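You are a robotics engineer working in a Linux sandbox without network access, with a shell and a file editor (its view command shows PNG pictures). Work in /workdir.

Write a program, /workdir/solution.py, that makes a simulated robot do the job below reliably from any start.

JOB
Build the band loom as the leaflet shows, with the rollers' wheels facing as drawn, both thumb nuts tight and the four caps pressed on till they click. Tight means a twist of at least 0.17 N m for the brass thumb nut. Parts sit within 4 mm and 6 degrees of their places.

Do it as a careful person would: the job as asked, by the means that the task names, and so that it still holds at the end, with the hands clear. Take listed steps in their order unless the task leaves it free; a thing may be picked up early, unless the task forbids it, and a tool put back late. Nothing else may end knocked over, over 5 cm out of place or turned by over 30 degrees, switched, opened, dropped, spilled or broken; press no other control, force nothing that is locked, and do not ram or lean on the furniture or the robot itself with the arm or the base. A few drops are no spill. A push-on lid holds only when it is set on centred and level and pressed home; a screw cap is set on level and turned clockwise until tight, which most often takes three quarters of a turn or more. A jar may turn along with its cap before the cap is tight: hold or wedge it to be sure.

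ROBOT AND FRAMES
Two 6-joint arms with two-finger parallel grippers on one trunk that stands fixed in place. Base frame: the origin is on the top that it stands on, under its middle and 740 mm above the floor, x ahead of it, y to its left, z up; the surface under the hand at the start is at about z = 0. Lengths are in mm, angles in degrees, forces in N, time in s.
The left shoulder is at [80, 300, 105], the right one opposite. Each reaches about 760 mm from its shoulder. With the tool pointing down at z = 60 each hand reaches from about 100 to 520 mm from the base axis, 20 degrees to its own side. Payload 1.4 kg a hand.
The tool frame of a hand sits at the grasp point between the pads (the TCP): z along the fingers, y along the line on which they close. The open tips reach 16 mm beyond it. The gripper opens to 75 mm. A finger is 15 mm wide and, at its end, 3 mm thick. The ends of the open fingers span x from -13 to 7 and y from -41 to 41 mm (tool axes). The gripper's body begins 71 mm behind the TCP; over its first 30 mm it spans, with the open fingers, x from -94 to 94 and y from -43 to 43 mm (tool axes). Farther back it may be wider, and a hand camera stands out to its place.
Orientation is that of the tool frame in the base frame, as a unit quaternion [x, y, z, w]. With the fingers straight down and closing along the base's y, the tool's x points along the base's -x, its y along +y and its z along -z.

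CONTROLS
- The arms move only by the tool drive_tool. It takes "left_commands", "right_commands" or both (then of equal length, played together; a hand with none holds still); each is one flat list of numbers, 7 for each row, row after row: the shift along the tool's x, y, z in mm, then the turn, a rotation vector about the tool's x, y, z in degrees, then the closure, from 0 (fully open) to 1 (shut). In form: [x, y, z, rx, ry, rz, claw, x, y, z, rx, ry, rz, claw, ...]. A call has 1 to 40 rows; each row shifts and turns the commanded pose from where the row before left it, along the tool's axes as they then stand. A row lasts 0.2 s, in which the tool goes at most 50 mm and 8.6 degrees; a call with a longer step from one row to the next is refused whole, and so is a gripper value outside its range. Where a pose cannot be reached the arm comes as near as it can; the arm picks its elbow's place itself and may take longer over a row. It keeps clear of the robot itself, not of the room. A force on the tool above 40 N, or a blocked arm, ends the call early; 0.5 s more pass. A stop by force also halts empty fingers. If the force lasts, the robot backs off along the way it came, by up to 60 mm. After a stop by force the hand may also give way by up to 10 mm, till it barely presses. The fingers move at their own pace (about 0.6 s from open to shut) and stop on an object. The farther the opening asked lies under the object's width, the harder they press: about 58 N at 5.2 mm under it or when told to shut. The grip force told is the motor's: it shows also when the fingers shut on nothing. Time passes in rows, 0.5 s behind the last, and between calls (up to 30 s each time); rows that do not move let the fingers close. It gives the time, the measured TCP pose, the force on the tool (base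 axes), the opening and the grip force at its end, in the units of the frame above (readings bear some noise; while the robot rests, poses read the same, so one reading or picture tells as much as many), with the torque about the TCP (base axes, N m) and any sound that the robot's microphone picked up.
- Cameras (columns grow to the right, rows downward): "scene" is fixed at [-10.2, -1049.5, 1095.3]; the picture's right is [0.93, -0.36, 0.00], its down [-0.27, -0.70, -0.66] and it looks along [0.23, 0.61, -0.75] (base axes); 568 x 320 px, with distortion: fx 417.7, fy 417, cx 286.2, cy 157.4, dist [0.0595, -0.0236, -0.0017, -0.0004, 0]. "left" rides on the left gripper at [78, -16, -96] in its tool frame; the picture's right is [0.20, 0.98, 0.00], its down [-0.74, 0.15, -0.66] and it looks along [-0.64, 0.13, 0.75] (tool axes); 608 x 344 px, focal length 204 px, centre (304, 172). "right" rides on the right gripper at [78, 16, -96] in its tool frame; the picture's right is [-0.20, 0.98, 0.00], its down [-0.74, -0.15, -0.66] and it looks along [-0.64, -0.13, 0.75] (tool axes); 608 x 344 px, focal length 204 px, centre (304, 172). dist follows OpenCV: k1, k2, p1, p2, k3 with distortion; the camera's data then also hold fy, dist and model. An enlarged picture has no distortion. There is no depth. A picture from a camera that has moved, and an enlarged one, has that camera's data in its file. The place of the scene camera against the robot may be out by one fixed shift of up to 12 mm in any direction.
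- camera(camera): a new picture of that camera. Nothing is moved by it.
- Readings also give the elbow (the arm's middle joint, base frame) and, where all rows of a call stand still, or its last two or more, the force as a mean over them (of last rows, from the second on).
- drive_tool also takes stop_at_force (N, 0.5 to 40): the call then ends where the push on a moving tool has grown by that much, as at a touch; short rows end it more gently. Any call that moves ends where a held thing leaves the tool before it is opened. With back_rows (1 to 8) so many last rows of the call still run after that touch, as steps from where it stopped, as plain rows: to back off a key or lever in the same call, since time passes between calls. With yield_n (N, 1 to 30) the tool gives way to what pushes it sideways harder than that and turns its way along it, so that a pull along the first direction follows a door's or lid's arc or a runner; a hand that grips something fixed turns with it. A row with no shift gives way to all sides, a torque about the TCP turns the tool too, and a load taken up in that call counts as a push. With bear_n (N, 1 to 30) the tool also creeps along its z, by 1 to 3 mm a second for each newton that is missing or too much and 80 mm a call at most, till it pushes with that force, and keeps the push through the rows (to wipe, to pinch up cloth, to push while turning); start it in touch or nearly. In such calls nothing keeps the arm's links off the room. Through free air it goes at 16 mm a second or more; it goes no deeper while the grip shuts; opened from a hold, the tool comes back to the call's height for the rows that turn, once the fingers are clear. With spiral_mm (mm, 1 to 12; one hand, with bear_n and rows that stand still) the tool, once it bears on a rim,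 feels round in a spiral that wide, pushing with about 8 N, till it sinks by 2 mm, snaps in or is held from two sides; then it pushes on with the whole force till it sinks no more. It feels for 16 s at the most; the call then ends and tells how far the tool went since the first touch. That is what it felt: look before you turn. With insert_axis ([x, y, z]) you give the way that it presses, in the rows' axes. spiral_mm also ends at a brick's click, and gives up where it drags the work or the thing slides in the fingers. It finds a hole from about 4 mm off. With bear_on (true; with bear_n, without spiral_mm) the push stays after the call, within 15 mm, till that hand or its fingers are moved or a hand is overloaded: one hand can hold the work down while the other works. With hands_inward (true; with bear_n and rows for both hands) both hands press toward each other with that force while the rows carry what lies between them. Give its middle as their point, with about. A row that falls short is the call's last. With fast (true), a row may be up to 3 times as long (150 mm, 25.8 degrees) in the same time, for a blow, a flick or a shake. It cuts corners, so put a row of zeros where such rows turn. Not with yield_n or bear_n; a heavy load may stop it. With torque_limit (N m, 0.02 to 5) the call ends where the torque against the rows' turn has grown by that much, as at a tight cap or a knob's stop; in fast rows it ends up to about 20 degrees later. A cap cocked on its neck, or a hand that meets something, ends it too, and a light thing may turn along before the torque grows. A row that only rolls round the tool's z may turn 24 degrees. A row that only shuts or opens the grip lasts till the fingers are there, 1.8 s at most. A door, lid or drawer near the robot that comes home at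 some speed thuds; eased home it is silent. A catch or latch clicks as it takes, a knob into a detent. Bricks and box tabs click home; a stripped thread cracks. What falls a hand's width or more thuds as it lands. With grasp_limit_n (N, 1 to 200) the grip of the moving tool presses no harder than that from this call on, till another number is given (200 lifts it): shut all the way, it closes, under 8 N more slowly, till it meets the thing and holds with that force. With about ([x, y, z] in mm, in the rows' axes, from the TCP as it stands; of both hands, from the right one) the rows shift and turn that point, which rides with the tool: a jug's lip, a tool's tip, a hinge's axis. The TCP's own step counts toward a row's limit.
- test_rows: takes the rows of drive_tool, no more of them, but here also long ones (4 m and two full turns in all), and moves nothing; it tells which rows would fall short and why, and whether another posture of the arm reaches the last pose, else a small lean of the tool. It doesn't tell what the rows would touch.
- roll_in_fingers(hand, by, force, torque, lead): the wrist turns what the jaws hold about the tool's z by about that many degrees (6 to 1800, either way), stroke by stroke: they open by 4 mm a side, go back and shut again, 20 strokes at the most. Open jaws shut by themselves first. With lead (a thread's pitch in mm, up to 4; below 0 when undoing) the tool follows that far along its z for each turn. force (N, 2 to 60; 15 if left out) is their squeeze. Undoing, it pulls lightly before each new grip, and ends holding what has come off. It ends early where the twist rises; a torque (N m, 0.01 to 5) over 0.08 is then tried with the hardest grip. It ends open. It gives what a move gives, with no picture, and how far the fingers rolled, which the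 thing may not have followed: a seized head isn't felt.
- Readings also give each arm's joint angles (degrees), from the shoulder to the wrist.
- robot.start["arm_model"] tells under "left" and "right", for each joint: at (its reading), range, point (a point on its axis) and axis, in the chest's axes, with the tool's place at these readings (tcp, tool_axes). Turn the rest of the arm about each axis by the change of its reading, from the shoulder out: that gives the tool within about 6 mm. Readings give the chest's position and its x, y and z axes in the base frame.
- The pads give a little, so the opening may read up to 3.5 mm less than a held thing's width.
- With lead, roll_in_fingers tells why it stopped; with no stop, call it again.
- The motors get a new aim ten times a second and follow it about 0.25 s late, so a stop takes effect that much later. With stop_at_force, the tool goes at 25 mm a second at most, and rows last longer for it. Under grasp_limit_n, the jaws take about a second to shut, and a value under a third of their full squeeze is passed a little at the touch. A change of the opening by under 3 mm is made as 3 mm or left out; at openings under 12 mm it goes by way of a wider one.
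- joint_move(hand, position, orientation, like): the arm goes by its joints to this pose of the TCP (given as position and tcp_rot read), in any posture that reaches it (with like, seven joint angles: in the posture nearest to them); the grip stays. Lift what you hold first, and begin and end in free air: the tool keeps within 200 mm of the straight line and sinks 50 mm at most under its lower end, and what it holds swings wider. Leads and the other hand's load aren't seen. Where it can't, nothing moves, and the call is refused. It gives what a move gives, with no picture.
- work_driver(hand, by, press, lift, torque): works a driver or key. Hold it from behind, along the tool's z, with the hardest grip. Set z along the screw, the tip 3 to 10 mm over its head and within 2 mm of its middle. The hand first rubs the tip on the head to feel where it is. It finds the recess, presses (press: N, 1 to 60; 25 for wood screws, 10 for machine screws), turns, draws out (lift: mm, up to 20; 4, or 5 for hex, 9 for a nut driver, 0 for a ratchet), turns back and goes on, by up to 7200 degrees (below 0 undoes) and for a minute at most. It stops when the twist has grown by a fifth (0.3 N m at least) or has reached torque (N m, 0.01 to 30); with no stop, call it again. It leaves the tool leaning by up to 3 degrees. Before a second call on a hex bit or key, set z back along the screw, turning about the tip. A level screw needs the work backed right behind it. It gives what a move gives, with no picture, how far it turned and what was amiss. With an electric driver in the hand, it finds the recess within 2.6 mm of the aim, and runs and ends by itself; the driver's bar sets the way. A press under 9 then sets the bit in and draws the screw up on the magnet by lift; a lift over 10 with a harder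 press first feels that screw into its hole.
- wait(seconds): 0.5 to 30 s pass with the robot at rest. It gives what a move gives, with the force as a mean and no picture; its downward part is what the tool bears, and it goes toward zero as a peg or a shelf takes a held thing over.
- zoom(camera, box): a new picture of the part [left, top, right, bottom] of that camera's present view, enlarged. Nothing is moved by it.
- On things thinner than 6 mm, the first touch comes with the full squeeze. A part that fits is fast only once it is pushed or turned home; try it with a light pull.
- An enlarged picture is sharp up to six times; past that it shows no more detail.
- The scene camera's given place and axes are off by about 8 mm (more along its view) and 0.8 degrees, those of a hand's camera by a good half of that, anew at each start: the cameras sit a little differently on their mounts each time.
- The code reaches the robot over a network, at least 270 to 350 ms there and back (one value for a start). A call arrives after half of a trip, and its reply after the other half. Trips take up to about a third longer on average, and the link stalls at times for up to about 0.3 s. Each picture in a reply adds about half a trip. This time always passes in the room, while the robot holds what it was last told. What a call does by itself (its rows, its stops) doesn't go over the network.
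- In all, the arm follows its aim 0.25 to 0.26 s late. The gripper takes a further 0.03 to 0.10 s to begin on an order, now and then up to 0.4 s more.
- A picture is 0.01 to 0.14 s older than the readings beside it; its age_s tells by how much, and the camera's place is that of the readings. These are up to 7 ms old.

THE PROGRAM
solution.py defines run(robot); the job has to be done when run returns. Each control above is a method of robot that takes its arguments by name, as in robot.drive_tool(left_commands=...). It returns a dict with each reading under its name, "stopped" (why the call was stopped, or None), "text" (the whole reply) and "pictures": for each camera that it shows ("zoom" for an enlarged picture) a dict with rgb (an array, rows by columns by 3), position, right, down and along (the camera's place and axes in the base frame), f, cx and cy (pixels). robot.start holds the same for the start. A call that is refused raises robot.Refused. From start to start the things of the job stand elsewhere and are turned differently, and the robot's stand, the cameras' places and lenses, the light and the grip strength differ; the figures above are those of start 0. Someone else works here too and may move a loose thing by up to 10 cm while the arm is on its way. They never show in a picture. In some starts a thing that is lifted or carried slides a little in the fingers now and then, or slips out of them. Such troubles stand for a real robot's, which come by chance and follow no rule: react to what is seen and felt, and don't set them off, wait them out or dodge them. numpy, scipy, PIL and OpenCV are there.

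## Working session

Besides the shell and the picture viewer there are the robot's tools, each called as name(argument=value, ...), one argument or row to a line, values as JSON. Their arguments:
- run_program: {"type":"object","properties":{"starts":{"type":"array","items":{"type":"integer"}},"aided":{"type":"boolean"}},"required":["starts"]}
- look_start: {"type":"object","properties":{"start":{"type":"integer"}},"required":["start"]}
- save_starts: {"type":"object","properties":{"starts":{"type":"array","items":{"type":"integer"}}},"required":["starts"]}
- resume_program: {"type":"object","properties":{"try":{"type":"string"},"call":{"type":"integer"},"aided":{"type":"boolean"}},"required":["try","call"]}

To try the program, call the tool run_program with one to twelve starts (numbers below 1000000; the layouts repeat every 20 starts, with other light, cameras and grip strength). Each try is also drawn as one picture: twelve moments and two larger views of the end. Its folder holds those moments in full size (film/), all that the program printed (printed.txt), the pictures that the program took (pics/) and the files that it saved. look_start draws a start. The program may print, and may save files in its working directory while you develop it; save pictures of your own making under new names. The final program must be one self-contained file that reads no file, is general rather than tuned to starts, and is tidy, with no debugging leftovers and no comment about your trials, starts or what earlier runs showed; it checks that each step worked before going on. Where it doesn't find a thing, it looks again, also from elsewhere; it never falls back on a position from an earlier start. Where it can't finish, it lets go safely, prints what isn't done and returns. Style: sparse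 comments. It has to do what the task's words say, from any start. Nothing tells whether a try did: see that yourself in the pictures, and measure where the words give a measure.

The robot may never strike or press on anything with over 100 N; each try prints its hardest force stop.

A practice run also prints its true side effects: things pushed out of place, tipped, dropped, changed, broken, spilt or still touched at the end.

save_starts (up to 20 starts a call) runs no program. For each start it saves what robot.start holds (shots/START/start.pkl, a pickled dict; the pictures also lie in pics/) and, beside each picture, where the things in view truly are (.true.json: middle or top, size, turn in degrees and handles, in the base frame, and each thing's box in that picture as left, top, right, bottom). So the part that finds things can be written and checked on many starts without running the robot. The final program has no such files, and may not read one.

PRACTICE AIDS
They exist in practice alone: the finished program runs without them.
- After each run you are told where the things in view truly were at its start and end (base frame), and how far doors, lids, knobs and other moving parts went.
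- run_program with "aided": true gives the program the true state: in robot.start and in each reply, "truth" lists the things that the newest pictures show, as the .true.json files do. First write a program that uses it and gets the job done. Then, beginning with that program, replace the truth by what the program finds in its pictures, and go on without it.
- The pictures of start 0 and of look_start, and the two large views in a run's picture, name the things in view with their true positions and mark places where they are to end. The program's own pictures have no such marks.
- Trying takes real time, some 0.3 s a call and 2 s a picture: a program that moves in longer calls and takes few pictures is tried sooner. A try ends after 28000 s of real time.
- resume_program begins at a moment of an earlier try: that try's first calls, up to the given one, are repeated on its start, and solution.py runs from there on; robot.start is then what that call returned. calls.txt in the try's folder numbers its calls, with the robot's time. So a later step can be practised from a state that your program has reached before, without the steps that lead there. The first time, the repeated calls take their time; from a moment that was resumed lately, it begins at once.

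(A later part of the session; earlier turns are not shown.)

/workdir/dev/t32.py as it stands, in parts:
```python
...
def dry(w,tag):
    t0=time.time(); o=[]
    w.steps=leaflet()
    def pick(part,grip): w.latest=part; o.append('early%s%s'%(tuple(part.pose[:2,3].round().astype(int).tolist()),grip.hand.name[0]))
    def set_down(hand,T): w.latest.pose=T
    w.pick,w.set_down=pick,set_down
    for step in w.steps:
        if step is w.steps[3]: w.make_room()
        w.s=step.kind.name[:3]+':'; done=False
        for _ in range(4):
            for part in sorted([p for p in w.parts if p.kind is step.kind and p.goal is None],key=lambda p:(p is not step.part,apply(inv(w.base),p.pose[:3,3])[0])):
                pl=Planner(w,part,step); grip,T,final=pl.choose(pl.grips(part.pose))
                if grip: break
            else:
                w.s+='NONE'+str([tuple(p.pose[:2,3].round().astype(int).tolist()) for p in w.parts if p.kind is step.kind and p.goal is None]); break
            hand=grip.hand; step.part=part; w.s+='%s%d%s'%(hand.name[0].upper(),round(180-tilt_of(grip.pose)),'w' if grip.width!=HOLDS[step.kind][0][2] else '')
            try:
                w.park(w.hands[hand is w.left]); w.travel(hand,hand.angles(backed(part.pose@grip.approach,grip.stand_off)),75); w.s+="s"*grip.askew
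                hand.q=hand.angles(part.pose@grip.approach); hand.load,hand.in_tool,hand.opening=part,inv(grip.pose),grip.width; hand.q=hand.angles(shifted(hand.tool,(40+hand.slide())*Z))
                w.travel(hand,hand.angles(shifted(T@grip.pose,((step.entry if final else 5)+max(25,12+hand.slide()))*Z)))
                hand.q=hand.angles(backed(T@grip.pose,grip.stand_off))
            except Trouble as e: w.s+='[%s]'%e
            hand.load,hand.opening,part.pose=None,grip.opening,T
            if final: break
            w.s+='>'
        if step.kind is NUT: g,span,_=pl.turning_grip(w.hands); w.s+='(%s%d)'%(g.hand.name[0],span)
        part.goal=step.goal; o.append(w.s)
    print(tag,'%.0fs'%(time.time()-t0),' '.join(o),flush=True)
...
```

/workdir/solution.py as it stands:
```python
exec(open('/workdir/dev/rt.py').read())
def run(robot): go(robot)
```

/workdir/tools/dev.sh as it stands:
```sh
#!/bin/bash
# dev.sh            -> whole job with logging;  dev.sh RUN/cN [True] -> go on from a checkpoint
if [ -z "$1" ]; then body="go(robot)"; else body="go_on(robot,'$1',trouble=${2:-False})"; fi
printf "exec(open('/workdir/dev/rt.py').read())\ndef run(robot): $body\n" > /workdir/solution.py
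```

```bash
cd /workdir && sed -i 's|w.s+="s"\*grip.askew|w.s+="s"*grip.askew+("%s"%hand.q.round().astype(int).tolist() if hand.q[2]>128 and os.environ.get("Q") else "")|' dev/t32.py && Q=1 python3 dev/t32.py 15 16 4 0 1 17
```

```text
15 12s bar:R8 nut:R0(r200) nut:R0(r200) pos:L0 pos:L0 pos:R8 pos:R8 gre:R7 red:R8 cap:R8 cap:R8 cap:R8 cap:R8[61, -31, 140, 64, 87, -22]>L48 com:R24 car:L16
16 9s bar:R0 nut:R0(r200) nut:R0(r200) pos:L8 pos:L8 pos:R16 pos:R16 gre:R15 red:R8 cap:R16 cap:R8 cap:R0[39, -22, 137, 66, 90, -19] cap:R16 com:R40 car:L0>R8
4 9s bar:R8 nut:R16[-25, -27, 141, 53, 83, -24](r200) nut:R0(r200) pos:L16 pos:L8 pos:R16 pos:R24 gre:R15 red:R9 cap:L24 cap:L24 cap:R0~ cap:R0 com:R48 car:L0>R8
0 7s bar:R8 nut:R16(r200) nut:R32(r200) pos:L24 pos:L8 pos:R8 pos:R16 gre:R9 red:R9 cap:R24 cap:L16 cap:R0 cap:R24 com:R40 car:L0>R8
1 9s bar:R8 nut:R0(r200) nut:R0(r200) pos:L8 pos:L8 pos:R16 pos:R16 gre:R16 red:R8 cap:R24 cap:R8 cap:R16 cap:R15 com:R40 car:L0>R8
17 9s bar:R0 nut:R0(r200) nut:R0(r200) pos:L16 pos:L8 pos:R8 pos:R16 gre:R8 red:R8 cap:R8 cap:R8 cap:R24[15, -2, 130, 73, 76, 33] cap:R8 com:R32 car:L0>R8
```

```bash
cd /workdir && tools/dev.sh && cp -r src dev/src_036
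```

```text
(no output)
```

run_program(
  starts=[42,63,55,56,20,25,28,29,30,33,34,37],
)

```text
start 42: the program ran to its end; ended at 1701 s after 1041 calls; force stops 0; side effects: none; picture: runs/036_start42/film.png
truly, at the start (base frame, mm): notched loom post middle [269.0, 171.0, 54.0], turned -94.0 degrees; notched loom post middle [334.0, 166.0, 54.0], turned -94.0 degrees; notched loom post middle [263.0, 89.0, 54.0], turned -94.0 degrees; notched loom post middle [328.0, 84.0, 54.0], turned -94.0 degrees; green cloth roller middle [326.0, -438.0, 30.0], turned -90.0 degrees; red warp roller middle [326.0, -510.0, 30.0], turned -90.0 degrees; white warp comb middle [437.0, 69.0, 47.0], turned -94.0 degrees; orange card pack middle [433.0, 153.0, 37.0], turned -94.0 degrees; brown clamp bar middle [600.0, -568.0, 6.0], turned 112.0 degrees; black post cap middle [469.0, -248.0, 10.0], turned 132.0 degrees; black post cap middle [492.0, -338.0, 10.0], turned 32.0 degrees; black post cap middle [451.0, -158.0, 10.0], turned -84.0 degrees; black post cap middle [497.0, -77.0, 10.0], turned 4.0 degrees; brass thumb nut middle [241.0, -610.0, 7.0], turned 29.0 degrees; brass thumb nut middle [199.0, -522.0, 7.0], turned 27.0 degrees; wooden top ring middle [442.0, 330.0, 22.0], turned -90.0 degrees
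truly, at the end (base frame, mm): notched loom post middle [379.0, -55.0, 55.0], turned -90.0 degrees; notched loom post middle [287.0, -55.0, 55.0], turned -90.0 degrees; notched loom post middle [379.0, -325.0, 55.0], turned -90.0 degrees; notched loom post middle [287.0, -325.0, 55.0], turned -90.0 degrees; green cloth roller middle [329.0, -56.0, 67.0], turned -90.0 degrees; red warp roller middle [328.0, -325.0, 67.0], turned -90.0 degrees; white warp comb middle [333.0, -264.0, 48.0], turned -90.0 degrees; orange card pack middle [333.0, -199.0, 38.0], turned -90.0 degrees; brown clamp bar middle [334.0, -124.0, 73.0], turned 90.0 degrees; black post cap middle [379.0, -325.0, 102.0], turned 90.0 degrees; black post cap middle [287.0, -325.0, 102.0], turned 90.0 degrees; black post cap middle [287.0, -55.0, 102.0], turned -90.0 degrees; black post cap middle [379.0, -55.0, 102.0], turned 90.0 degrees; brass thumb nut middle [299.0, -124.0, 85.0], turned -112.0 degrees; brass thumb nut middle [367.0, -124.0, 85.0], turned 147.0 degrees; brass dome nut middle [274.0, 385.0, 17.0], turned 90.0 degrees
truly, parts that move: teal kit box left lid wing turns from 90 (shut) to 0 (open) degrees: 0 at the start, 0 to 0 on the way, 0 at the end; teal kit box left side turns from 90 (shut) to 0 (open) degrees: 0 at the start, 0 to 0 on the way, 0 at the end; teal kit box left front ear turns from 90 (shut) to 0 (open) degrees: -0 at the start, -0 to -0 on the way, -0 at the end; teal kit box left back ear turns from 90 (shut) to 0 (open) degrees: 0 at the start, 0 to 0 on the way, 0 at the end
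1029 the card pack does not seem to sit right
The loom is built.

start 63: the program ran to its end; ended at 1637 s after 1055 calls; force stops 0; side effects: none; picture: runs/036_start63/film.png
truly, at the start (base frame, mm): notched loom post middle [240.0, 164.0, 54.0], turned -91.0 degrees; notched loom post middle [305.0, 163.0, 54.0], turned -91.0 degrees; notched loom post middle [238.0, 82.0, 54.0], turned -91.0 degrees; notched loom post middle [303.0, 81.0, 54.0], turned -91.0 degrees; green cloth roller middle [326.0, -438.0, 30.0], turned -90.0 degrees; red warp roller middle [326.0, -510.0, 30.0], turned -90.0 degrees; white warp comb middle [413.0, 71.0, 47.0], turned -91.0 degrees; orange card pack middle [405.0, 155.0, 37.0], turned -91.0 degrees; brown clamp bar middle [198.0, -355.0, 6.0], turned -45.0 degrees; black post cap middle [439.0, -13.0, 10.0], turned 0.0 degrees; black post cap middle [430.0, -336.0, 10.0], turned 45.0 degrees; black post cap middle [489.0, -175.0, 10.0], turned 23.0 degrees; black post cap middle [466.0, -275.0, 10.0], turned -61.0 degrees; brass thumb nut middle [345.0, -386.0, 9.0], turned -11.0 degrees; brass thumb nut middle [378.0, -612.0, 7.0], turned -71.0 degrees; wooden top ring middle [442.0, 330.0, 22.0], turned -90.0 degrees
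truly, at the end (base frame, mm): notched loom post middle [379.0, -54.0, 55.0], turned -90.0 degrees; notched loom post middle [287.0, -53.0, 55.0], turned -90.0 degrees; green cloth roller middle [328.0, -54.0, 67.0], turned -90.0 degrees; white warp comb middle [332.0, -262.0, 48.0], turned -90.0 degrees; orange card pack middle [332.0, -197.0, 38.0], turned -90.0 degrees; brown clamp bar middle [333.0, -123.0, 73.0], turned -90.0 degrees; black post cap middle [379.0, -54.0, 102.0], turned 89.0 degrees; black post cap middle [287.0, -53.0, 102.0], turned 90.0 degrees; brass thumb nut middle [367.0, -123.0, 85.0], turned 64.0 degrees; brass thumb nut middle [299.0, -122.0, 85.0], turned -169.0 degrees; brass candle cup middle [332.0, 365.0, 25.0], turned -90.0 degrees; candle stand base middle [357.0, 530.0, 62.0], turned -90.0 degrees; blue parts board middle [382.0, -475.0, 16.0], turned -90.0 degrees; grey parts board middle [382.0, 330.0, 9.0], turned -90.0 degrees; wooden top ring middle [442.0, 330.0, 22.0], turned -90.0 degrees; teal kit box left side middle [251.0, -757.0, 2.0], turned to 0.0 degrees (shut 90.0, open 0.0)
truly, parts that move: teal kit box left side turns from 90 (shut) to 0 (open) degrees: 0 at the start, 0 to 0 on the way, 0 at the end
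201 the nut lies otherwise than planned
The loom is built.

start 55: the program ran to its end; ended at 1833 s after 1675 calls; force stops 0; side effects: none; picture: runs/036_start55/film.png
truly, at the start (base frame, mm): notched loom post middle [171.0, 205.0, 54.0], turned -90.0 degrees; notched loom post middle [236.0, 205.0, 54.0], turned -90.0 degrees; notched loom post middle [171.0, 123.0, 54.0], turned -90.0 degrees; notched loom post middle [236.0, 123.0, 54.0], turned -90.0 degrees; green cloth roller middle [195.0, -421.0, 30.0], turned -83.0 degrees; red warp roller middle [204.0, -492.0, 30.0], turned -83.0 degrees; white warp comb middle [346.0, 116.0, 47.0], turned -90.0 degrees; orange card pack middle [336.0, 200.0, 37.0], turned -90.0 degrees; brown clamp bar middle [408.0, -175.0, 6.0], turned 2.0 degrees; black post cap middle [133.0, -189.0, 10.0], turned -97.0 degrees; black post cap middle [394.0, -34.0, 10.0], turned -137.0 degrees; black post cap middle [342.0, -96.0, 10.0], turned 106.0 degrees; black post cap middle [87.0, -70.0, 10.0], turned -161.0 degrees; brass thumb nut middle [341.0, -391.0, 15.0], turned -138.0 degrees; brass thumb nut middle [348.0, -228.0, 7.0], turned 121.0 degrees; wooden top ring middle [342.0, 380.0, 22.0], turned -90.0 degrees
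truly, at the end (base frame, mm): notched loom post middle [187.0, -7.0, 55.0], turned -90.0 degrees; notched loom post middle [279.0, -7.0, 55.0], turned -90.0 degrees; notched loom post middle [186.0, -277.0, 55.0], turned -90.0 degrees; notched loom post middle [278.0, -277.0, 55.0], turned -90.0 degrees; green cloth roller middle [228.0, -7.0, 67.0], turned -90.0 degrees; red warp roller middle [228.0, -277.0, 67.0], turned -90.0 degrees; white warp comb middle [233.0, -215.0, 48.0], turned 90.0 degrees; orange card pack middle [233.0, -149.0, 38.0], turned -90.0 degrees; brown clamp bar middle [233.0, -76.0, 73.0], turned 90.0 degrees; black post cap middle [186.0, -277.0, 102.0], turned -90.0 degrees; black post cap middle [279.0, -7.0, 102.0], turned -90.0 degrees; black post cap middle [278.0, -277.0, 102.0], turned 90.0 degrees; black post cap middle [187.0, -7.0, 102.0], turned -90.0 degrees; brass thumb nut middle [199.0, -76.0, 85.0], turned 7.0 degrees; brass thumb nut middle [267.0, -76.0, 85.0], turned -93.0 degrees; brass candle cup middle [232.0, 415.0, 25.0], turned -90.0 degrees
1089 out of reach
1151 out of reach
1246 out of reach
1341 out of reach
1436 out of reach
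The loom is built.

start 56: the program ran to its end; ended at 1621 s after 1127 calls; force stops 0; side effects: none; picture: runs/036_start56/film.png
truly, at the start (base frame, mm): notched loom post middle [198.0, 219.0, 54.0], turned -92.0 degrees; notched loom post middle [263.0, 216.0, 54.0], turned -92.0 degrees; notched loom post middle [195.0, 137.0, 54.0], turned -92.0 degrees; notched loom post middle [260.0, 134.0, 54.0], turned -92.0 degrees; green cloth roller middle [276.0, -388.0, 30.0], turned -90.0 degrees; red warp roller middle [276.0, -460.0, 30.0], turned -90.0 degrees; white warp comb middle [369.0, 123.0, 47.0], turned -92.0 degrees; orange card pack middle [363.0, 207.0, 37.0], turned -92.0 degrees; brown clamp bar middle [415.0, -451.0, 14.0], turned 105.0 degrees; black post cap middle [457.0, -38.0, 10.0], turned 58.0 degrees; black post cap middle [455.0, -239.0, 10.0], turned -21.0 degrees; black post cap middle [381.0, -109.0, 10.0], turned 15.0 degrees; black post cap middle [162.0, -233.0, 10.0], turned -124.0 degrees; brass thumb nut middle [192.0, -572.0, 7.0], turned -27.0 degrees; brass thumb nut middle [425.0, -569.0, 7.0], turned 9.0 degrees; wooden top ring middle [392.0, 380.0, 22.0], turned -90.0 degrees
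truly, at the end (base frame, mm): notched loom post middle [329.0, -3.0, 55.0], turned -90.0 degrees; notched loom post middle [236.0, -3.0, 55.0], turned -90.0 degrees; notched loom post middle [328.0, -273.0, 55.0], turned -90.0 degrees; notched loom post middle [236.0, -273.0, 55.0], turned -90.0 degrees; green cloth roller middle [277.0, -3.0, 67.0], turned -90.0 degrees; red warp roller middle [278.0, -273.0, 67.0], turned -90.0 degrees; white warp comb middle [282.0, -212.0, 48.0], turned -90.0 degrees; orange card pack middle [282.0, -146.0, 38.0], turned 90.0 degrees; brown clamp bar middle [282.0, -72.0, 73.0], turned 90.0 degrees; black post cap middle [329.0, -3.0, 102.0], turned 90.0 degrees; black post cap middle [236.0, -273.0, 102.0], turned 89.0 degrees; black post cap middle [236.0, -3.0, 102.0], turned 90.0 degrees; black post cap middle [328.0, -273.0, 102.0], turned 89.0 degrees; brass thumb nut middle [248.0, -72.0, 85.0], turned 109.0 degrees; brass thumb nut middle [316.0, -72.0, 85.0], turned 89.0 degrees; brass dome nut middle [224.0, 435.0, 17.0], turned 90.0 degrees
truly, parts that move: teal kit box left lid wing turns from 90 (shut) to 0 (open) degrees: 0 at the start, 0 to 0 on the way, 0 at the end; teal kit box left side turns from 90 (shut) to 0 (open) degrees: 0 at the start, 0 to 0 on the way, 0 at the end
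1063 out of reach
The loom is built.

start 20: the program ran to its end; ended at 1639 s after 1074 calls; force stops 0; side effects: none; picture: runs/036_start20/film.png
truly, at the start (base frame, mm): notched loom post middle [272.0, 159.0, 54.0], turned -94.0 degrees; notched loom post middle [337.0, 155.0, 54.0], turned -94.0 degrees; notched loom post middle [332.0, 73.0, 54.0], turned -94.0 degrees; green cloth roller middle [326.0, -438.0, 30.0], turned -90.0 degrees; red warp roller middle [326.0, -510.0, 30.0], turned -90.0 degrees; white warp comb middle [441.0, 59.0, 47.0], turned -94.0 degrees; orange card pack middle [436.0, 144.0, 37.0], turned -94.0 degrees; brown clamp bar middle [267.0, -613.0, 6.0], turned 95.0 degrees; black post cap middle [457.0, -64.0, 10.0], turned 93.0 degrees; black post cap middle [202.0, -182.0, 10.0], turned -66.0 degrees; black post cap middle [468.0, -285.0, 10.0], turned 172.0 degrees; black post cap middle [451.0, -616.0, 10.0], turned -23.0 degrees; brass thumb nut middle [484.0, -528.0, 15.0], turned 149.0 degrees; brass thumb nut middle [551.0, -555.0, 7.0], turned -97.0 degrees; wooden top ring middle [442.0, 330.0, 22.0], turned -90.0 degrees; green round bead middle [332.0, 275.0, 17.0], turned -90.0 degrees
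truly, at the end (base frame, mm): notched loom post middle [377.0, -54.0, 55.0], turned -90.0 degrees; notched loom post middle [285.0, -55.0, 55.0], turned -90.0 degrees; notched loom post middle [378.0, -325.0, 55.0], turned -90.0 degrees; notched loom post middle [286.0, -325.0, 55.0], turned -90.0 degrees; green cloth roller middle [326.0, -55.0, 67.0], turned -89.0 degrees; red warp roller middle [327.0, -325.0, 67.0], turned -90.0 degrees; white warp comb middle [332.0, -263.0, 48.0], turned -90.0 degrees; orange card pack middle [331.0, -198.0, 38.0], turned -90.0 degrees; brown clamp bar middle [331.0, -123.0, 73.0], turned 90.0 degrees; black post cap middle [377.0, -54.0, 102.0], turned 90.0 degrees; black post cap middle [285.0, -55.0, 102.0], turned -89.0 degrees; black post cap middle [378.0, -325.0, 102.0], turned 91.0 degrees; brass thumb nut middle [365.0, -123.0, 85.0], turned -145.0 degrees; brass thumb nut middle [297.0, -124.0, 85.0], turned 17.0 degrees; candle stand base middle [357.0, 530.0, 62.0], turned -90.0 degrees; brass candle cup middle [332.0, 365.0, 25.0], turned -90.0 degrees
truly, parts that move: teal kit box left side turns from 90 (shut) to 0 (open) degrees: 0 at the start, 0 to 0 on the way, 0 at the end; teal kit box left back ear turns from 90 (shut) to 0 (open) degrees: 0 at the start, 0 to 0 on the way, 0 at the end; teal kit box left lid wing turns from 90 (shut) to 0 (open) degrees: 0 at the start, 0 to 0 on the way, 0 at the end
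The loom is built.

start 25: the program ran to its end; ended at 1818 s after 1172 calls; force stops 0; side effects: none; picture: runs/036_start25/film.png
truly, at the start (base frame, mm): notched loom post middle [256.0, 329.0, 54.0], turned -87.0 degrees; notched loom post middle [321.0, 332.0, 54.0], turned -87.0 degrees; notched loom post middle [261.0, 247.0, 54.0], turned -87.0 degrees; notched loom post middle [326.0, 250.0, 54.0], turned -87.0 degrees; green cloth roller middle [312.0, -271.0, 30.0], turned -106.0 degrees; red warp roller middle [293.0, -340.0, 30.0], turned -106.0 degrees; white warp comb middle [436.0, 249.0, 47.0], turned -87.0 degrees; orange card pack middle [421.0, 333.0, 37.0], turned -87.0 degrees; brown clamp bar middle [443.0, -309.0, 14.0], turned -106.0 degrees; black post cap middle [209.0, 53.0, 10.0], turned 22.0 degrees; black post cap middle [488.0, 108.0, 10.0], turned 171.0 degrees; black post cap middle [459.0, 22.0, 10.0], turned 19.0 degrees; black post cap middle [563.0, -376.0, 10.0], turned -140.0 degrees; brass thumb nut middle [507.0, -57.0, 7.0], turned -53.0 degrees; brass thumb nut middle [439.0, -55.0, 7.0], turned 97.0 degrees; blue parts rack middle [364.0, 293.0, 10.0], turned -87.0 degrees
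truly, at the end (base frame, mm): notched loom post middle [286.0, 146.0, 55.0], turned -90.0 degrees; notched loom post middle [378.0, 146.0, 55.0], turned -90.0 degrees; notched loom post middle [286.0, -125.0, 55.0], turned -90.0 degrees; notched loom post middle [378.0, -125.0, 55.0], turned -90.0 degrees; green cloth roller middle [327.0, 145.0, 67.0], turned -90.0 degrees; red warp roller middle [326.0, -124.0, 67.0], turned -90.0 degrees; white warp comb middle [332.0, -63.0, 48.0], turned -90.0 degrees; orange card pack middle [332.0, 3.0, 38.0], turned -90.0 degrees; brown clamp bar middle [331.0, 77.0, 73.0], turned -90.0 degrees; black post cap middle [286.0, 146.0, 102.0], turned 90.0 degrees; black post cap middle [378.0, 146.0, 102.0], turned -90.0 degrees; black post cap middle [378.0, -125.0, 102.0], turned -90.0 degrees; black post cap middle [286.0, -125.0, 102.0], turned -90.0 degrees; brass thumb nut middle [298.0, 77.0, 85.0], turned 43.0 degrees; brass thumb nut middle [366.0, 77.0, 85.0], turned -155.0 degrees; brass dome nut middle [274.0, 475.0, 17.0], turned 90.0 degrees
truly, parts that move: teal kit box left back ear turns from 90 (shut) to 0 (open) degrees: 0 at the start, 0 to 0 on the way, 0 at the end; teal kit box left side turns from 90 (shut) to 0 (open) degrees: 0 at the start, 0 to 0 on the way, 0 at the end
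929 the cap is not where it was
The loom is built.

start 28: the program ran to its end; ended at 1553 s after 1085 calls; force stops 0; side effects: none; picture: runs/036_start28/film.png
truly, at the start (base frame, mm): notched loom post middle [153.0, 157.0, 54.0], turned -89.0 degrees; notched loom post middle [218.0, 158.0, 54.0], turned -89.0 degrees; notched loom post middle [154.0, 75.0, 54.0], turned -89.0 degrees; notched loom post middle [219.0, 76.0, 54.0], turned -89.0 degrees; green cloth roller middle [225.0, -437.0, 30.0], turned -92.0 degrees; red warp roller middle [222.0, -509.0, 30.0], turned -92.0 degrees; white warp comb middle [329.0, 70.0, 47.0], turned -89.0 degrees; orange card pack middle [318.0, 154.0, 37.0], turned -89.0 degrees; brown clamp bar middle [361.0, -443.0, 14.0], turned -92.0 degrees; black post cap middle [363.0, -62.0, 10.0], turned 139.0 degrees; black post cap middle [341.0, -122.0, 10.0], turned -172.0 degrees; black post cap middle [343.0, -230.0, 10.0], turned 100.0 degrees; black post cap middle [373.0, -174.0, 10.0], turned 139.0 degrees; brass thumb nut middle [392.0, -266.0, 7.0], turned 25.0 degrees; brass thumb nut middle [343.0, -614.0, 7.0], turned 33.0 degrees; wooden top ring middle [342.0, 330.0, 22.0], turned -90.0 degrees
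truly, at the end (base frame, mm): notched loom post middle [186.0, -55.0, 55.0], turned -90.0 degrees; notched loom post middle [278.0, -55.0, 55.0], turned -90.0 degrees; notched loom post middle [186.0, -325.0, 55.0], turned -90.0 degrees; notched loom post middle [278.0, -325.0, 55.0], turned -90.0 degrees; green cloth roller middle [227.0, -55.0, 67.0], turned -90.0 degrees; red warp roller middle [227.0, -325.0, 67.0], turned -90.0 degrees; white warp comb middle [232.0, -264.0, 48.0], turned -90.0 degrees; orange card pack middle [232.0, -199.0, 38.0], turned -90.0 degrees; brown clamp bar middle [232.0, -124.0, 73.0], turned -90.0 degrees; black post cap middle [278.0, -55.0, 102.0], turned 90.0 degrees; black post cap middle [186.0, -55.0, 102.0], turned -90.0 degrees; black post cap middle [186.0, -325.0, 102.0], turned 90.0 degrees; black post cap middle [278.0, -325.0, 102.0], turned 90.0 degrees; brass thumb nut middle [266.0, -124.0, 85.0], turned 63.0 degrees; brass thumb nut middle [198.0, -124.0, 85.0], turned -103.0 degrees; candle stand base middle [257.0, 530.0, 62.0], turned -90.0 degrees
truly, parts that move: teal kit box left lid wing turns from 90 (shut) to 0 (open) degrees: 0 at the start, 0 to 0 on the way, 0 at the end
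801 the cap is not where it was
837 the fingers can't get round the cap
The loom is built.

start 29: the program ran to its end; ended at 1507 s after 975 calls; force stops 0; side effects: none; picture: runs/036_start29/film.png
truly, at the start (base frame, mm): notched loom post middle [262.0, 266.0, 54.0], turned -92.0 degrees; notched loom post middle [327.0, 264.0, 54.0], turned -92.0 degrees; notched loom post middle [259.0, 184.0, 54.0], turned -92.0 degrees; notched loom post middle [324.0, 182.0, 54.0], turned -92.0 degrees; green cloth roller middle [316.0, -336.0, 30.0], turned -89.0 degrees; red warp roller middle [317.0, -408.0, 30.0], turned -89.0 degrees; white warp comb middle [433.0, 171.0, 47.0], turned -92.0 degrees; orange card pack middle [427.0, 255.0, 37.0], turned -92.0 degrees; brown clamp bar middle [324.0, -510.0, 6.0], turned 129.0 degrees; black post cap middle [182.0, -102.0, 10.0], turned 143.0 degrees; black post cap middle [221.0, -36.0, 10.0], turned -115.0 degrees; black post cap middle [508.0, -82.0, 10.0], turned -157.0 degrees; black post cap middle [479.0, -220.0, 10.0], turned 112.0 degrees; brass thumb nut middle [467.0, -134.0, 7.0], turned -159.0 degrees; brass thumb nut middle [478.0, -510.0, 7.0], turned 5.0 degrees; blue parts rack middle [365.0, 221.0, 10.0], turned -92.0 degrees
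truly, at the end (base frame, mm): notched loom post middle [378.0, -223.0, 55.0], turned -90.0 degrees; notched loom post middle [286.0, -223.0, 55.0], turned -90.0 degrees; red warp roller middle [327.0, -224.0, 67.0], turned -90.0 degrees; white warp comb middle [332.0, -162.0, 48.0], turned -90.0 degrees; orange card pack middle [332.0, -96.0, 38.0], turned -90.0 degrees; brown clamp bar middle [332.0, -22.0, 73.0], turned 90.0 degrees; black post cap middle [378.0, -223.0, 102.0], turned 90.0 degrees; black post cap middle [378.0, 47.0, 102.0], turned -90.0 degrees; black post cap middle [286.0, -223.0, 102.0], turned 90.0 degrees; brass thumb nut middle [366.0, -22.0, 85.0], turned -169.0 degrees; brass thumb nut middle [298.0, -22.0, 85.0], turned -82.0 degrees; brass candle cup middle [332.0, 465.0, 25.0], turned -90.0 degrees; grey parts board middle [382.0, 430.0, 9.0], turned -90.0 degrees; blue parts board middle [373.0, -371.0, 16.0], turned -89.0 degrees; teal kit box left side middle [251.0, -657.0, 2.0], turned to 0.0 degrees (shut 90.0, open 0.0); candle stand base middle [357.0, 630.0, 62.0], turned -90.0 degrees
truly, parts that move: teal kit box left back ear turns from 90 (shut) to 0 (open) degrees: 0 at the start, 0 to 0 on the way, 0 at the end; teal kit box left lid wing turns from 90 (shut) to 0 (open) degrees: 0 at the start, 0 to 0 on the way, 0 at the end; teal kit box left side turns from 90 (shut) to 0 (open) degrees: 0 at the start, 0 to 0 on the way, 0 at the end
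The loom is built.

start 30: the program ran to its end; ended at 1603 s after 1051 calls; force stops 0; side effects: none; picture: runs/036_start30/film.png
truly, at the start (base frame, mm): notched loom post middle [264.0, 164.0, 54.0], turned -96.0 degrees; notched loom post middle [329.0, 158.0, 54.0], turned -96.0 degrees; notched loom post middle [256.0, 83.0, 54.0], turned -96.0 degrees; notched loom post middle [321.0, 76.0, 54.0], turned -96.0 degrees; green cloth roller middle [309.0, -426.0, 30.0], turned -93.0 degrees; red warp roller middle [305.0, -498.0, 30.0], turned -93.0 degrees; white warp comb middle [430.0, 59.0, 47.0], turned -96.0 degrees; orange card pack middle [428.0, 143.0, 37.0], turned -96.0 degrees; brown clamp bar middle [444.0, -434.0, 14.0], turned -93.0 degrees; black post cap middle [498.0, -166.0, 10.0], turned 158.0 degrees; black post cap middle [468.0, -223.0, 10.0], turned 141.0 degrees; black post cap middle [210.0, -223.0, 10.0], turned -39.0 degrees; black post cap middle [461.0, -116.0, 10.0], turned -98.0 degrees; brass thumb nut middle [536.0, -599.0, 7.0], turned 120.0 degrees; brass thumb nut middle [323.0, -603.0, 7.0], turned -166.0 degrees; wooden top ring middle [442.0, 330.0, 22.0], turned -90.0 degrees
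truly, at the end (base frame, mm): notched loom post middle [379.0, -52.0, 55.0], turned -90.0 degrees; notched loom post middle [287.0, -51.0, 55.0], turned -90.0 degrees; notched loom post middle [378.0, -322.0, 55.0], turned -90.0 degrees; notched loom post middle [286.0, -321.0, 55.0], turned -90.0 degrees; green cloth roller middle [328.0, -52.0, 67.0], turned -90.0 degrees; red warp roller middle [327.0, -322.0, 67.0], turned -90.0 degrees; white warp comb middle [333.0, -261.0, 48.0], turned -90.0 degrees; orange card pack middle [332.0, -195.0, 38.0], turned -90.0 degrees; brown clamp bar middle [333.0, -121.0, 73.0], turned -91.0 degrees; black post cap middle [287.0, -51.0, 102.0], turned -90.0 degrees; black post cap middle [286.0, -321.0, 102.0], turned 90.0 degrees; black post cap middle [378.0, -322.0, 102.0], turned -90.0 degrees; black post cap middle [379.0, -52.0, 102.0], turned -90.0 degrees; brass thumb nut middle [367.0, -121.0, 85.0], turned -96.0 degrees; brass thumb nut middle [299.0, -121.0, 85.0], turned -43.0 degrees; brass candle cup middle [332.0, 365.0, 25.0], turned -90.0 degrees
truly, parts that move: teal kit box left lid wing turns from 90 (shut) to 0 (open) degrees: 0 at the start, 0 to 0 on the way, 0 at the end; teal kit box left back ear turns from 90 (shut) to 0 (open) degrees: 0 at the start, 0 to 0 on the way, 0 at the end
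The loom is built.

start 33: the program ran to its end; ended at 1778 s after 1120 calls; force stops 0; side effects: none; picture: runs/036_start33/film.png
truly, at the start (base frame, mm): notched loom post middle [271.0, 250.0, 54.0], turned -92.0 degrees; notched loom post middle [336.0, 248.0, 54.0], turned -92.0 degrees; notched loom post middle [268.0, 168.0, 54.0], turned -92.0 degrees; notched loom post middle [333.0, 166.0, 54.0], turned -92.0 degrees; green cloth roller middle [326.0, -338.0, 30.0], turned -90.0 degrees; red warp roller middle [326.0, -410.0, 30.0], turned -90.0 degrees; white warp comb middle [442.0, 155.0, 47.0], turned -92.0 degrees; orange card pack middle [436.0, 239.0, 37.0], turned -92.0 degrees; brown clamp bar middle [462.0, -339.0, 14.0], turned -90.0 degrees; black post cap middle [486.0, -251.0, 10.0], turned -129.0 degrees; black post cap middle [194.0, -150.0, 10.0], turned -127.0 degrees; black post cap middle [436.0, -180.0, 10.0], turned 65.0 degrees; black post cap middle [486.0, -125.0, 10.0], turned -148.0 degrees; brass thumb nut middle [304.0, -520.0, 7.0], turned 148.0 degrees; brass thumb nut middle [494.0, 33.0, 7.0], turned -101.0 degrees; blue parts board middle [382.0, -375.0, 16.0], turned -90.0 degrees
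truly, at the end (base frame, mm): notched loom post middle [375.0, 43.0, 55.0], turned -89.0 degrees; notched loom post middle [283.0, 42.0, 55.0], turned -89.0 degrees; notched loom post middle [378.0, -227.0, 55.0], turned -89.0 degrees; notched loom post middle [286.0, -228.0, 55.0], turned -89.0 degrees; green cloth roller middle [324.0, 43.0, 67.0], turned -90.0 degrees; red warp roller middle [327.0, -228.0, 67.0], turned -89.0 degrees; white warp comb middle [331.0, -166.0, 48.0], turned -89.0 degrees; orange card pack middle [330.0, -100.0, 38.0], turned -89.0 degrees; brown clamp bar middle [329.0, -26.0, 73.0], turned -90.0 degrees; black post cap middle [286.0, -228.0, 102.0], turned -89.0 degrees; black post cap middle [283.0, 42.0, 102.0], turned -89.0 degrees; black post cap middle [378.0, -227.0, 102.0], turned 90.0 degrees; black post cap middle [375.0, 43.0, 102.0], turned -89.0 degrees; brass thumb nut middle [295.0, -26.0, 85.0], turned 0.0 degrees; brass thumb nut middle [363.0, -26.0, 85.0], turned -82.0 degrees; brass dome nut middle [274.0, 485.0, 17.0], turned 90.0 degrees
truly, parts that move: teal kit box left side turns from 90 (shut) to 0 (open) degrees: 0 at the start, 0 to 0 on the way, 0 at the end; teal kit box left back ear turns from 90 (shut) to 0 (open) degrees: 0 at the start, 0 to 0 on the way, 0 at the end
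The loom is built.

start 34: the program ran to its end; ended at 1536 s after 982 calls; force stops 0; side effects: none; picture: runs/036_start34/film.png
truly, at the start (base frame, mm): notched loom post middle [262.0, 318.0, 54.0], turned -95.0 degrees; notched loom post middle [326.0, 312.0, 54.0], turned -95.0 degrees; notched loom post middle [254.0, 236.0, 54.0], turned -95.0 degrees; notched loom post middle [319.0, 230.0, 54.0], turned -95.0 degrees; green cloth roller middle [326.0, -288.0, 30.0], turned -90.0 degrees; red warp roller middle [326.0, -360.0, 30.0], turned -90.0 degrees; white warp comb middle [427.0, 213.0, 47.0], turned -95.0 degrees; orange card pack middle [425.0, 297.0, 37.0], turned -95.0 degrees; brown clamp bar middle [493.0, -144.0, 6.0], turned -16.0 degrees; black post cap middle [484.0, 60.0, 10.0], turned -118.0 degrees; black post cap middle [429.0, 22.0, 10.0], turned 51.0 degrees; black post cap middle [436.0, -192.0, 10.0], turned -77.0 degrees; black post cap middle [189.0, -56.0, 10.0], turned 55.0 degrees; brass thumb nut middle [463.0, -37.0, 7.0], turned 62.0 degrees; brass thumb nut middle [289.0, -468.0, 7.0], turned -117.0 degrees; blue parts board middle [382.0, -325.0, 16.0], turned -90.0 degrees
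truly, at the end (base frame, mm): notched loom post middle [380.0, 95.0, 55.0], turned -90.0 degrees; notched loom post middle [287.0, 96.0, 55.0], turned -90.0 degrees; notched loom post middle [378.0, -175.0, 55.0], turned -90.0 degrees; notched loom post middle [286.0, -174.0, 55.0], turned -90.0 degrees; green cloth roller middle [329.0, 96.0, 67.0], turned -90.0 degrees; red warp roller middle [327.0, -175.0, 67.0], turned -90.0 degrees; white warp comb middle [332.0, -114.0, 48.0], turned -90.0 degrees; orange card pack middle [333.0, -47.0, 38.0], turned -90.0 degrees; brown clamp bar middle [333.0, 27.0, 73.0], turned -90.0 degrees; black post cap middle [380.0, 95.0, 102.0], turned -90.0 degrees; black post cap middle [287.0, 96.0, 102.0], turned -90.0 degrees; black post cap middle [286.0, -174.0, 102.0], turned -91.0 degrees; black post cap middle [378.0, -175.0, 102.0], turned 90.0 degrees; brass thumb nut middle [367.0, 26.0, 85.0], turned 150.0 degrees; brass thumb nut middle [299.0, 27.0, 85.0], turned 107.0 degrees; brass dome nut middle [274.0, 480.0, 17.0], turned 90.0 degrees
truly, parts that move: teal kit box left side turns from 90 (shut) to 0 (open) degrees: 0 at the start, 0 to 0 on the way, 0 at the end
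The loom is built.

start 37: the program ran to its end; ended at 1657 s after 1102 calls; force stops 0; side effects: none; picture: runs/036_start37/film.png
truly, at the start (base frame, mm): notched loom post middle [275.0, 166.0, 54.0], turned -92.0 degrees; notched loom post middle [340.0, 163.0, 54.0], turned -92.0 degrees; notched loom post middle [272.0, 84.0, 54.0], turned -92.0 degrees; notched loom post middle [337.0, 81.0, 54.0], turned -92.0 degrees; green cloth roller middle [307.0, -439.0, 30.0], turned -90.0 degrees; red warp roller middle [308.0, -511.0, 30.0], turned -90.0 degrees; white warp comb middle [446.0, 70.0, 47.0], turned -92.0 degrees; orange card pack middle [440.0, 155.0, 37.0], turned -92.0 degrees; brown clamp bar middle [471.0, -487.0, 14.0], turned 161.0 degrees; black post cap middle [153.0, -201.0, 10.0], turned -20.0 degrees; black post cap middle [466.0, -171.0, 10.0], turned -174.0 degrees; black post cap middle [497.0, -291.0, 10.0], turned 96.0 degrees; black post cap middle [470.0, -28.0, 10.0], turned -52.0 degrees; brass thumb nut middle [443.0, -254.0, 7.0], turned -21.0 degrees; brass thumb nut middle [255.0, -629.0, 7.0], turned 119.0 degrees; wooden top ring middle [442.0, 330.0, 22.0], turned -90.0 degrees
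truly, at the end (base frame, mm): notched loom post middle [377.0, -57.0, 55.0], turned -90.0 degrees; notched loom post middle [285.0, -57.0, 55.0], turned -90.0 degrees; notched loom post middle [378.0, -327.0, 55.0], turned -90.0 degrees; notched loom post middle [286.0, -327.0, 55.0], turned -90.0 degrees; green cloth roller middle [326.0, -57.0, 67.0], turned -90.0 degrees; red warp roller middle [327.0, -327.0, 67.0], turned -90.0 degrees; white warp comb middle [332.0, -266.0, 48.0], turned -90.0 degrees; orange card pack middle [332.0, -200.0, 38.0], turned -89.0 degrees; brown clamp bar middle [331.0, -126.0, 73.0], turned 90.0 degrees; black post cap middle [378.0, -327.0, 102.0], turned 90.0 degrees; black post cap middle [285.0, -57.0, 102.0], turned -90.0 degrees; black post cap middle [286.0, -327.0, 102.0], turned 90.0 degrees; black post cap middle [377.0, -57.0, 102.0], turned -90.0 degrees; brass thumb nut middle [365.0, -126.0, 85.0], turned 95.0 degrees; brass thumb nut middle [297.0, -126.0, 85.0], turned -123.0 degrees; brass candle cup middle [332.0, 365.0, 25.0], turned -90.0 degrees
truly, parts that move: teal kit box left side turns from 90 (shut) to 0 (open) degrees: 0 at the start, 0 to 0 on the way, 0 at the end
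The loom is built.
```

View /workdir/runs/036_start63/film.png

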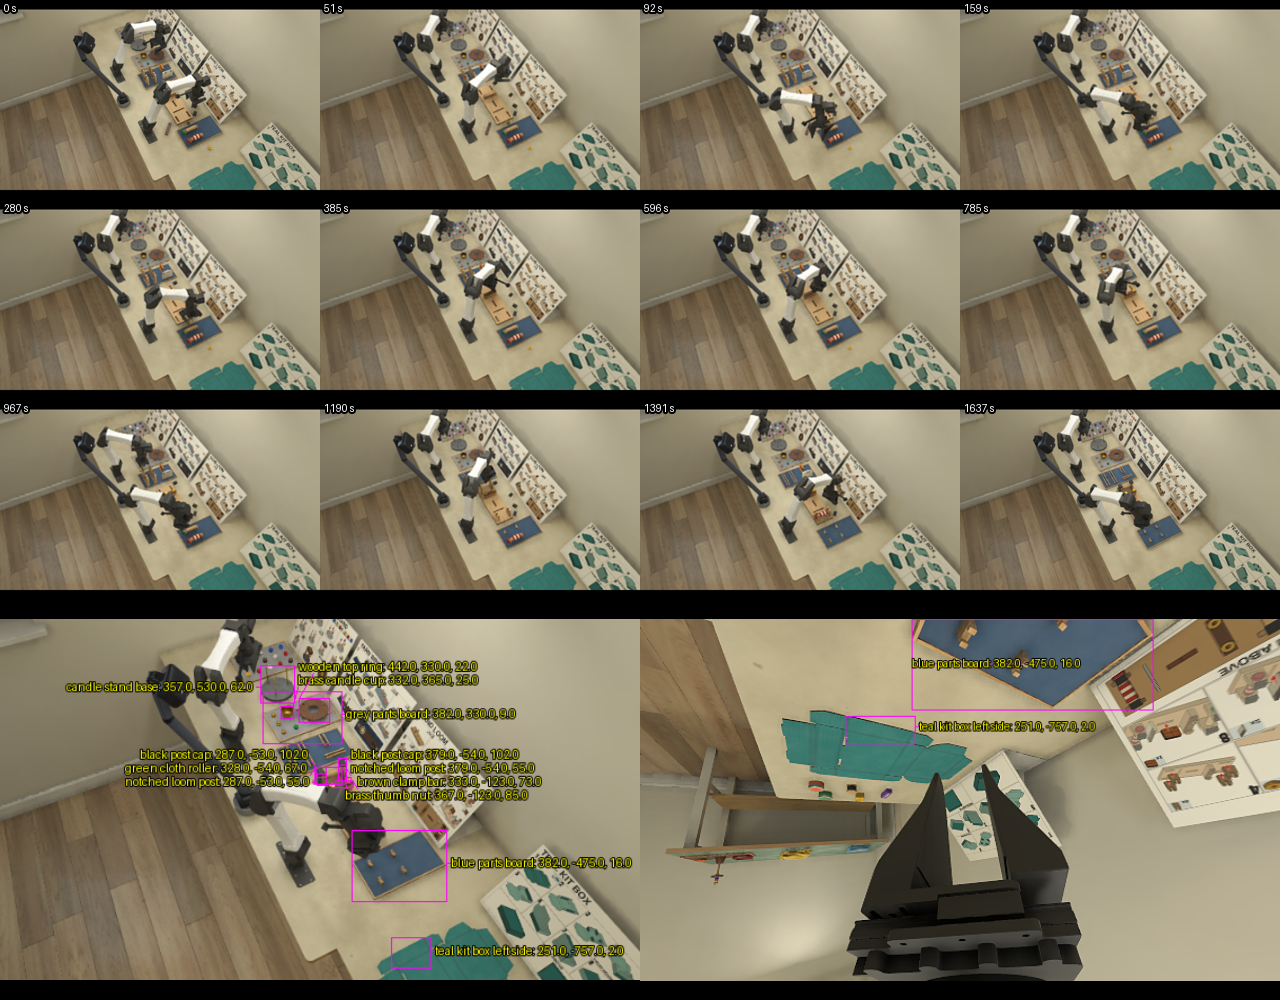

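```bash
cd /workdir && cat tools/l.sh && tools/l.sh 036_start55 1040 1500 "sight|load|off|steer|sink|press|sunk" | cut -c1-200 | head -90; ls runs/036_start63 | head -30
```

```text
#!/bin/bash
# l.sh RUN FROM TO [exclude-regex]
awk -v a=$2 -v b=$3 '$1>=a && $1<=b' /workdir/runs/$1/log.txt | grep -v -E "^[0-9]+ (${4:-xxx})" | tr -s ' '
1076 plan cap [ 129. -189. 10.] ('left', array([ 350., -120.]), -14.6, 24, 22)
1082 part cap 1.0 81 0.78 [ 1.66 1.74 -1.99 0.47 -0.44 0.33]
1086 part cap 1.0 86 0.7 [-0.6 0.54 -0.28 0.28 0.07 0.01]
1089 TROUBLE out of reach
1141 plan cap [ 126. -188. 7.] ('left', array([ 350., -120.]), -15.4, 24, 22)
1145 part cap 1.0 86 0.73 [ 0.08 -1.23 0.64 0.23 0.12 0.05]
1149 part cap 1.0 86 0.74 [-0.01 0.61 -0.85 0.07 -0.03 -0.11]
1151 TROUBLE out of reach
1236 plan cap [ 127. -188. 7.] ('left', array([ 350., -120.]), -18.9, 24, 22)
1240 part cap 1.0 81 0.84 [-0.21 -0.9 1.01 0.01 0.08 -0.02]
1244 part cap 1.0 81 0.79 [-0.16 1.37 -0.51 -0.03 0.01 -0.2 ]
1246 TROUBLE out of reach
1331 plan cap [ 127. -188. 8.] ('left', array([ 350., -120.]), -21.9, 24, 22)
1335 part cap 1.0 81 0.78 [-0.01 -0.77 0.29 0.03 -0.07 0.12]
1339 part cap 1.0 84 0.7 [ 0.17 0.52 -0.44 0. -0. 0. ]
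1341 TROUBLE out of reach
1426 plan cap [ 127. -188. 8.] ('left', array([ 350., -120.]), -24.9, 24, 22)
1430 part cap 1.0 82 0.78 [-0.22 -1.1 0.58 0.01 0.04 0.05]
1434 part cap 1.0 83 0.73 [ 0.25 0.78 -0.83 -0.01 -0.01 -0.04]
1436 TROUBLE out of reach
c1049.pkl
c197.pkl
c201.pkl
c386.pkl
c541.pkl
c593.pkl
c632.pkl
c670.pkl
c706.pkl
c746.pkl
c788.pkl
c82.pkl
c829.pkl
c868.pkl
c903.pkl
c940.pkl
c979.pkl
calls.txt
film
film.png
fits
log.pkl
log.txt
pics
printed.txt
solution.py
```

```bash
cd /workdir && cat dev/c.py; python3 dev/c.py 036_start55 1076 1092 | cut -c1-260; python3 dev/c.py 036_start55 1432 1440 | cut -c1-260;  tools/l.sh 036_start55 1500 1600 "sight|load|off|steer|sink|press|sunk" | cut -c1-200 | head -30; tools/l.sh 036_start56 1000 1100 "sight|load|off|press" | cut -c1-200 | head -50
```

```text
"""c.py RUN FROM TO : short view of calls"""
exec(open('/workdir/dev/replay.py').read())
run,a,b=sys.argv[1],int(sys.argv[2]),int(sys.argv[3])
L=calls(run)
for n in range(a,b+1):
    if n not in L: continue
    name,kw,r=L[n]
    if name in('zoom','camera'): continue
    h=kw.get('hand') or ('left' if 'left_commands' in kw else 'right')
    if not isinstance(r,dict) or h+'_position' not in r: print(n,name,str(r)[:200]); continue
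    extra=[l for l in r['text'].split('\n') if not l.startswith(('left','right','chest','time'))]
    rows=len(kw.get(h+'_commands',[]))//7
    print(n,name[:5],h[0],rows,np.array(r[h+'_position']).round(),np.delete(r[h+'_joint angles'],2).round(1),'F',np.round(r[h+'_wrist_force']),'o',r[h+'_opening'],' '.join(extra)[:int(os.environ.get('W',170))])
1076 test_rows {'stopped': None, 'text': 'every row is in reach', 'every row is in reach': '', 'pictures': {}}
1077 joint r 0 [ 281. -284.  152.] [-10.7 -10.8 109.2  81.8  85.5  81.9] F [-2.  1. -3.] o 37.6 
1078 drive r 11 [ 231. -471.  224.] [-44.8 -18.3  98.4  72.   90.3   0.2] F [ 1.  1. -2.] o 37.6 
1079 joint l 0 [229. 472. 225.] [-45.2 -18.7  98.5  71.8  90.6   0.2] F [0. 0. 2.] o 28.4 
1080 drive l 33 [ 130. -170.   70.] [ 79.6  33.2  74.9  47.7  80.8 -13.4] F [ 1. -4.  3.] o 75.2 
1083 joint l 0 [ 130. -169.   69.] [ 79.5  33.2  75.3  47.6  80.8 -13.4] F [ 0. -1.  2.] o 75.2 
1084 drive l 2 [ 128. -172.   54.] [ 79.7  34.8  76.   46.   80.5 -12.6] F [ 1. -0.  2.] o 75.2 
1087 drive l 1 [ 129. -175.   52.] [ 79.5  35.7  75.1  45.9  80.3 -12.6] F [-0.  5. -0.] o 38.0 
1088 drive l 2 [ 127. -182.   34.] [ 79.9  37.7  75.9  42.9  80.5 -12.4] F [ 1. -1.  2.] o 38.0 
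1089 drive l 2 [ 127. -182.   34.] [ 79.9  37.7  75.9  42.9  80.5 -12.4] F [ 1. -0.  2.] o 38.0 
1090 joint l 0 [ 127. -182.   35.] [ 79.9  37.7  75.8  43.   80.4 -12.4] F [0. 1. 0.] o 38.0 
1091 drive l 1 [ 127. -182.   35.] [ 79.9  37.7  75.8  43.   80.5 -12.4] F [ 1.  2. -1.] o 38.0 
1092 drive l 3 [ 130. -170.   61.] [ 79.3  34.1  75.5  46.9  80.1 -13. ] F [ 1. -7. -0.] o 38.0 
1432 drive l 2 [ 130. -174.   55.] [ 79.2  35.2  75.2  46.1  79.7 -13. ] F [0. 1. 1.] o 75.2 
1435 drive l 1 [ 129. -174.   49.] [ 79.4  35.4  76.1  45.   79.9 -12.6] F [0. 2. 1.] o 38.0 
1436 drive l 3 [ 128. -183.   31.] [ 79.8  38.2  75.9  42.5  80.1 -12.5] F [-1.  6. -0.] o 38.0 
1437 joint l 0 [ 128. -183.   31.] [ 79.7  38.1  75.9  42.5  80.  -12.5] F [-0.  0. -0.] o 38.0 
1438 drive l 1 [ 128. -183.   31.] [ 79.7  38.1  75.9  42.5  80.  -12.5] F [-0.  1.  0.] o 38.0 
1439 drive l 3 [ 131. -171.   56.] [ 79.   34.4  76.4  45.6  79.6 -12.9] F [ 0. -2. -2.] o 38.0 
1440 drive r 2 [ 231. -471.  225.] [-44.9 -18.4  98.3  72.   90.3   0.2] F [-0.  0.  0.] o 37.6 
1521 plan cap [ 127. -188. 7.] ('left', array([ 350., -120.]), -28.7, 24, 22)
1525 part cap 1.0 81 0.71 [-0.19 -0.76 0.9 0.03 0.06 -0.02]
1529 part cap 1.0 81 0.72 [ 0.15 1.55 -0.89 -0.04 -0.07 -0.1 ]
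1532 settled (np.float64(0.7161271045375281), np.float64(0.19492978718475096))
1533 shut 21.6 [-2.3 0.3 0.48 0.04 -0.24 0.1 ]
1543 down -1.76
1548 part cap 1.0 81 0.8 [ 0.39 0.49 -1.9 0.24 -0.27 0.11]
1550 plan cap [ 349. -119. 8.] ('left', 'final', -1.1, 48, 22)
1554 part cap 0.96 99 0.85 [ 1.38 0.56 -1.29 0.23 0.76 -0.76]
1558 part cap 0.96 101 0.69 [ 0.2 1.1 -0.57 -0. -0.05 -0.24]
1561 settled (np.float64(0.29823080082640985), np.float64(0.27113423191455893))
1562 shut 21.6 [-0.22 0.48 0.52 -0.23 -0.02 0.03]
1580 sink 16.35 4.9 0.56 [-0.6 2.1 1.2]
1581 sink 4.9 4.46 4.17 [ 0.7 -3.3 5. ]
1584 press 11 [-0.7 5.1 8.9] False
1585 press 14 [-0.7 0.8 11.9] True
1590 fitted cap 1.0 61 [135.02 -45.9 99.51 -1.14 -0.1 179.61]
1590 DONE cap
1592 plan comb [339. 117. 47.] ('right', 'final', 5.1, 8, 8)
1598 part comb 1.0 76 0.9 [ 0.65 1.6 -0.62 0.06 -0. -0.15]
1006 steer 20.65 miss 3.51
1009 steer 21.35 miss 2.29
1012 steer 22.96 miss 0.61
1013 sink 22.96 16.65 0.97 [-0.2 1.2 7.1]
1014 sink 16.65 15.76 0.91 [-4. 0. 11.9]
1016 sunk 16.06 [0. 0. 0.] [-1.4 -0.37 0. ] [0. 0. 0.]
1019 steer 24.44 miss 1.3
1020 sink 24.44 16.84 2.01 [0.3 2. 4.4]
1021 sink 16.84 15.46 9.52 [0.8 0.1 6.4]
1023 sunk 16.23 [ 0.6 -0.2 0. ] [9.32 0.41 0. ] [0.56 0.15 0. ]
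1026 steer 20.15 miss 1.18
1027 sink 20.15 9.41 0.97 [-0.2 0.9 2.9]
1028 sink 9.41 -0.37 0.96 [-0.3 -0.4 4. ]
1029 sink -0.37 -0.62 0.77 [-2.1 0.2 9.5]
1031 sunk -0.07 [0.2 0.2 0. ] [-1.27 -0.26 -0. ] [-1. -0.12 0. ]
1036 fitted comb 0.94 97 [74.24 -0.09 44.64 -0.55 0.08 0.08]
1036 DONE comb
1036 plan card pack [357. 210. 37.] ('left', 'final', 0.4, 16, 12)
1042 part card pack 0.99 78 0.91 [-0.1 1.08 -0.28 0.06 -0.11 -0.3 ]
1046 part card pack 0.99 76 0.91 [-0.5 0.17 -0.49 -0.07 0.28 0.02]
1051 settled (np.float64(0.47545451994544546), np.float64(0.13467849062068837))
1052 shut 11.0 [ 0.23 0.09 0.46 -0.14 0.03 0.12]
1063 steer 19.43 miss 2.81
1063 TROUBLE out of reach
1074 steer 5.97 miss 3.11
1075 down -2.58
1080 part card pack 1.0 76 0.87 [-0.76 -1.29 -1.21 -0.21 0.15 -0.05]
1080 plan card pack [150. 2. 28.] ('right', 'final', 3.7, 8, 12)
1086 part card pack 0.98 115 0.94 [ 0.66 0.56 -1.26 0.17 -0.31 -0.27]
1090 part card pack 0.99 104 0.94 [-0.16 -0.24 -0.35 -0.02 0.09 -0.03]
1096 settled (np.float64(0.5945342341315804), np.float64(0.0772069938678382))
1097 shut 11.0 [-0.39 -0.32 -0.95 0.31 0.1 -0.14]
```

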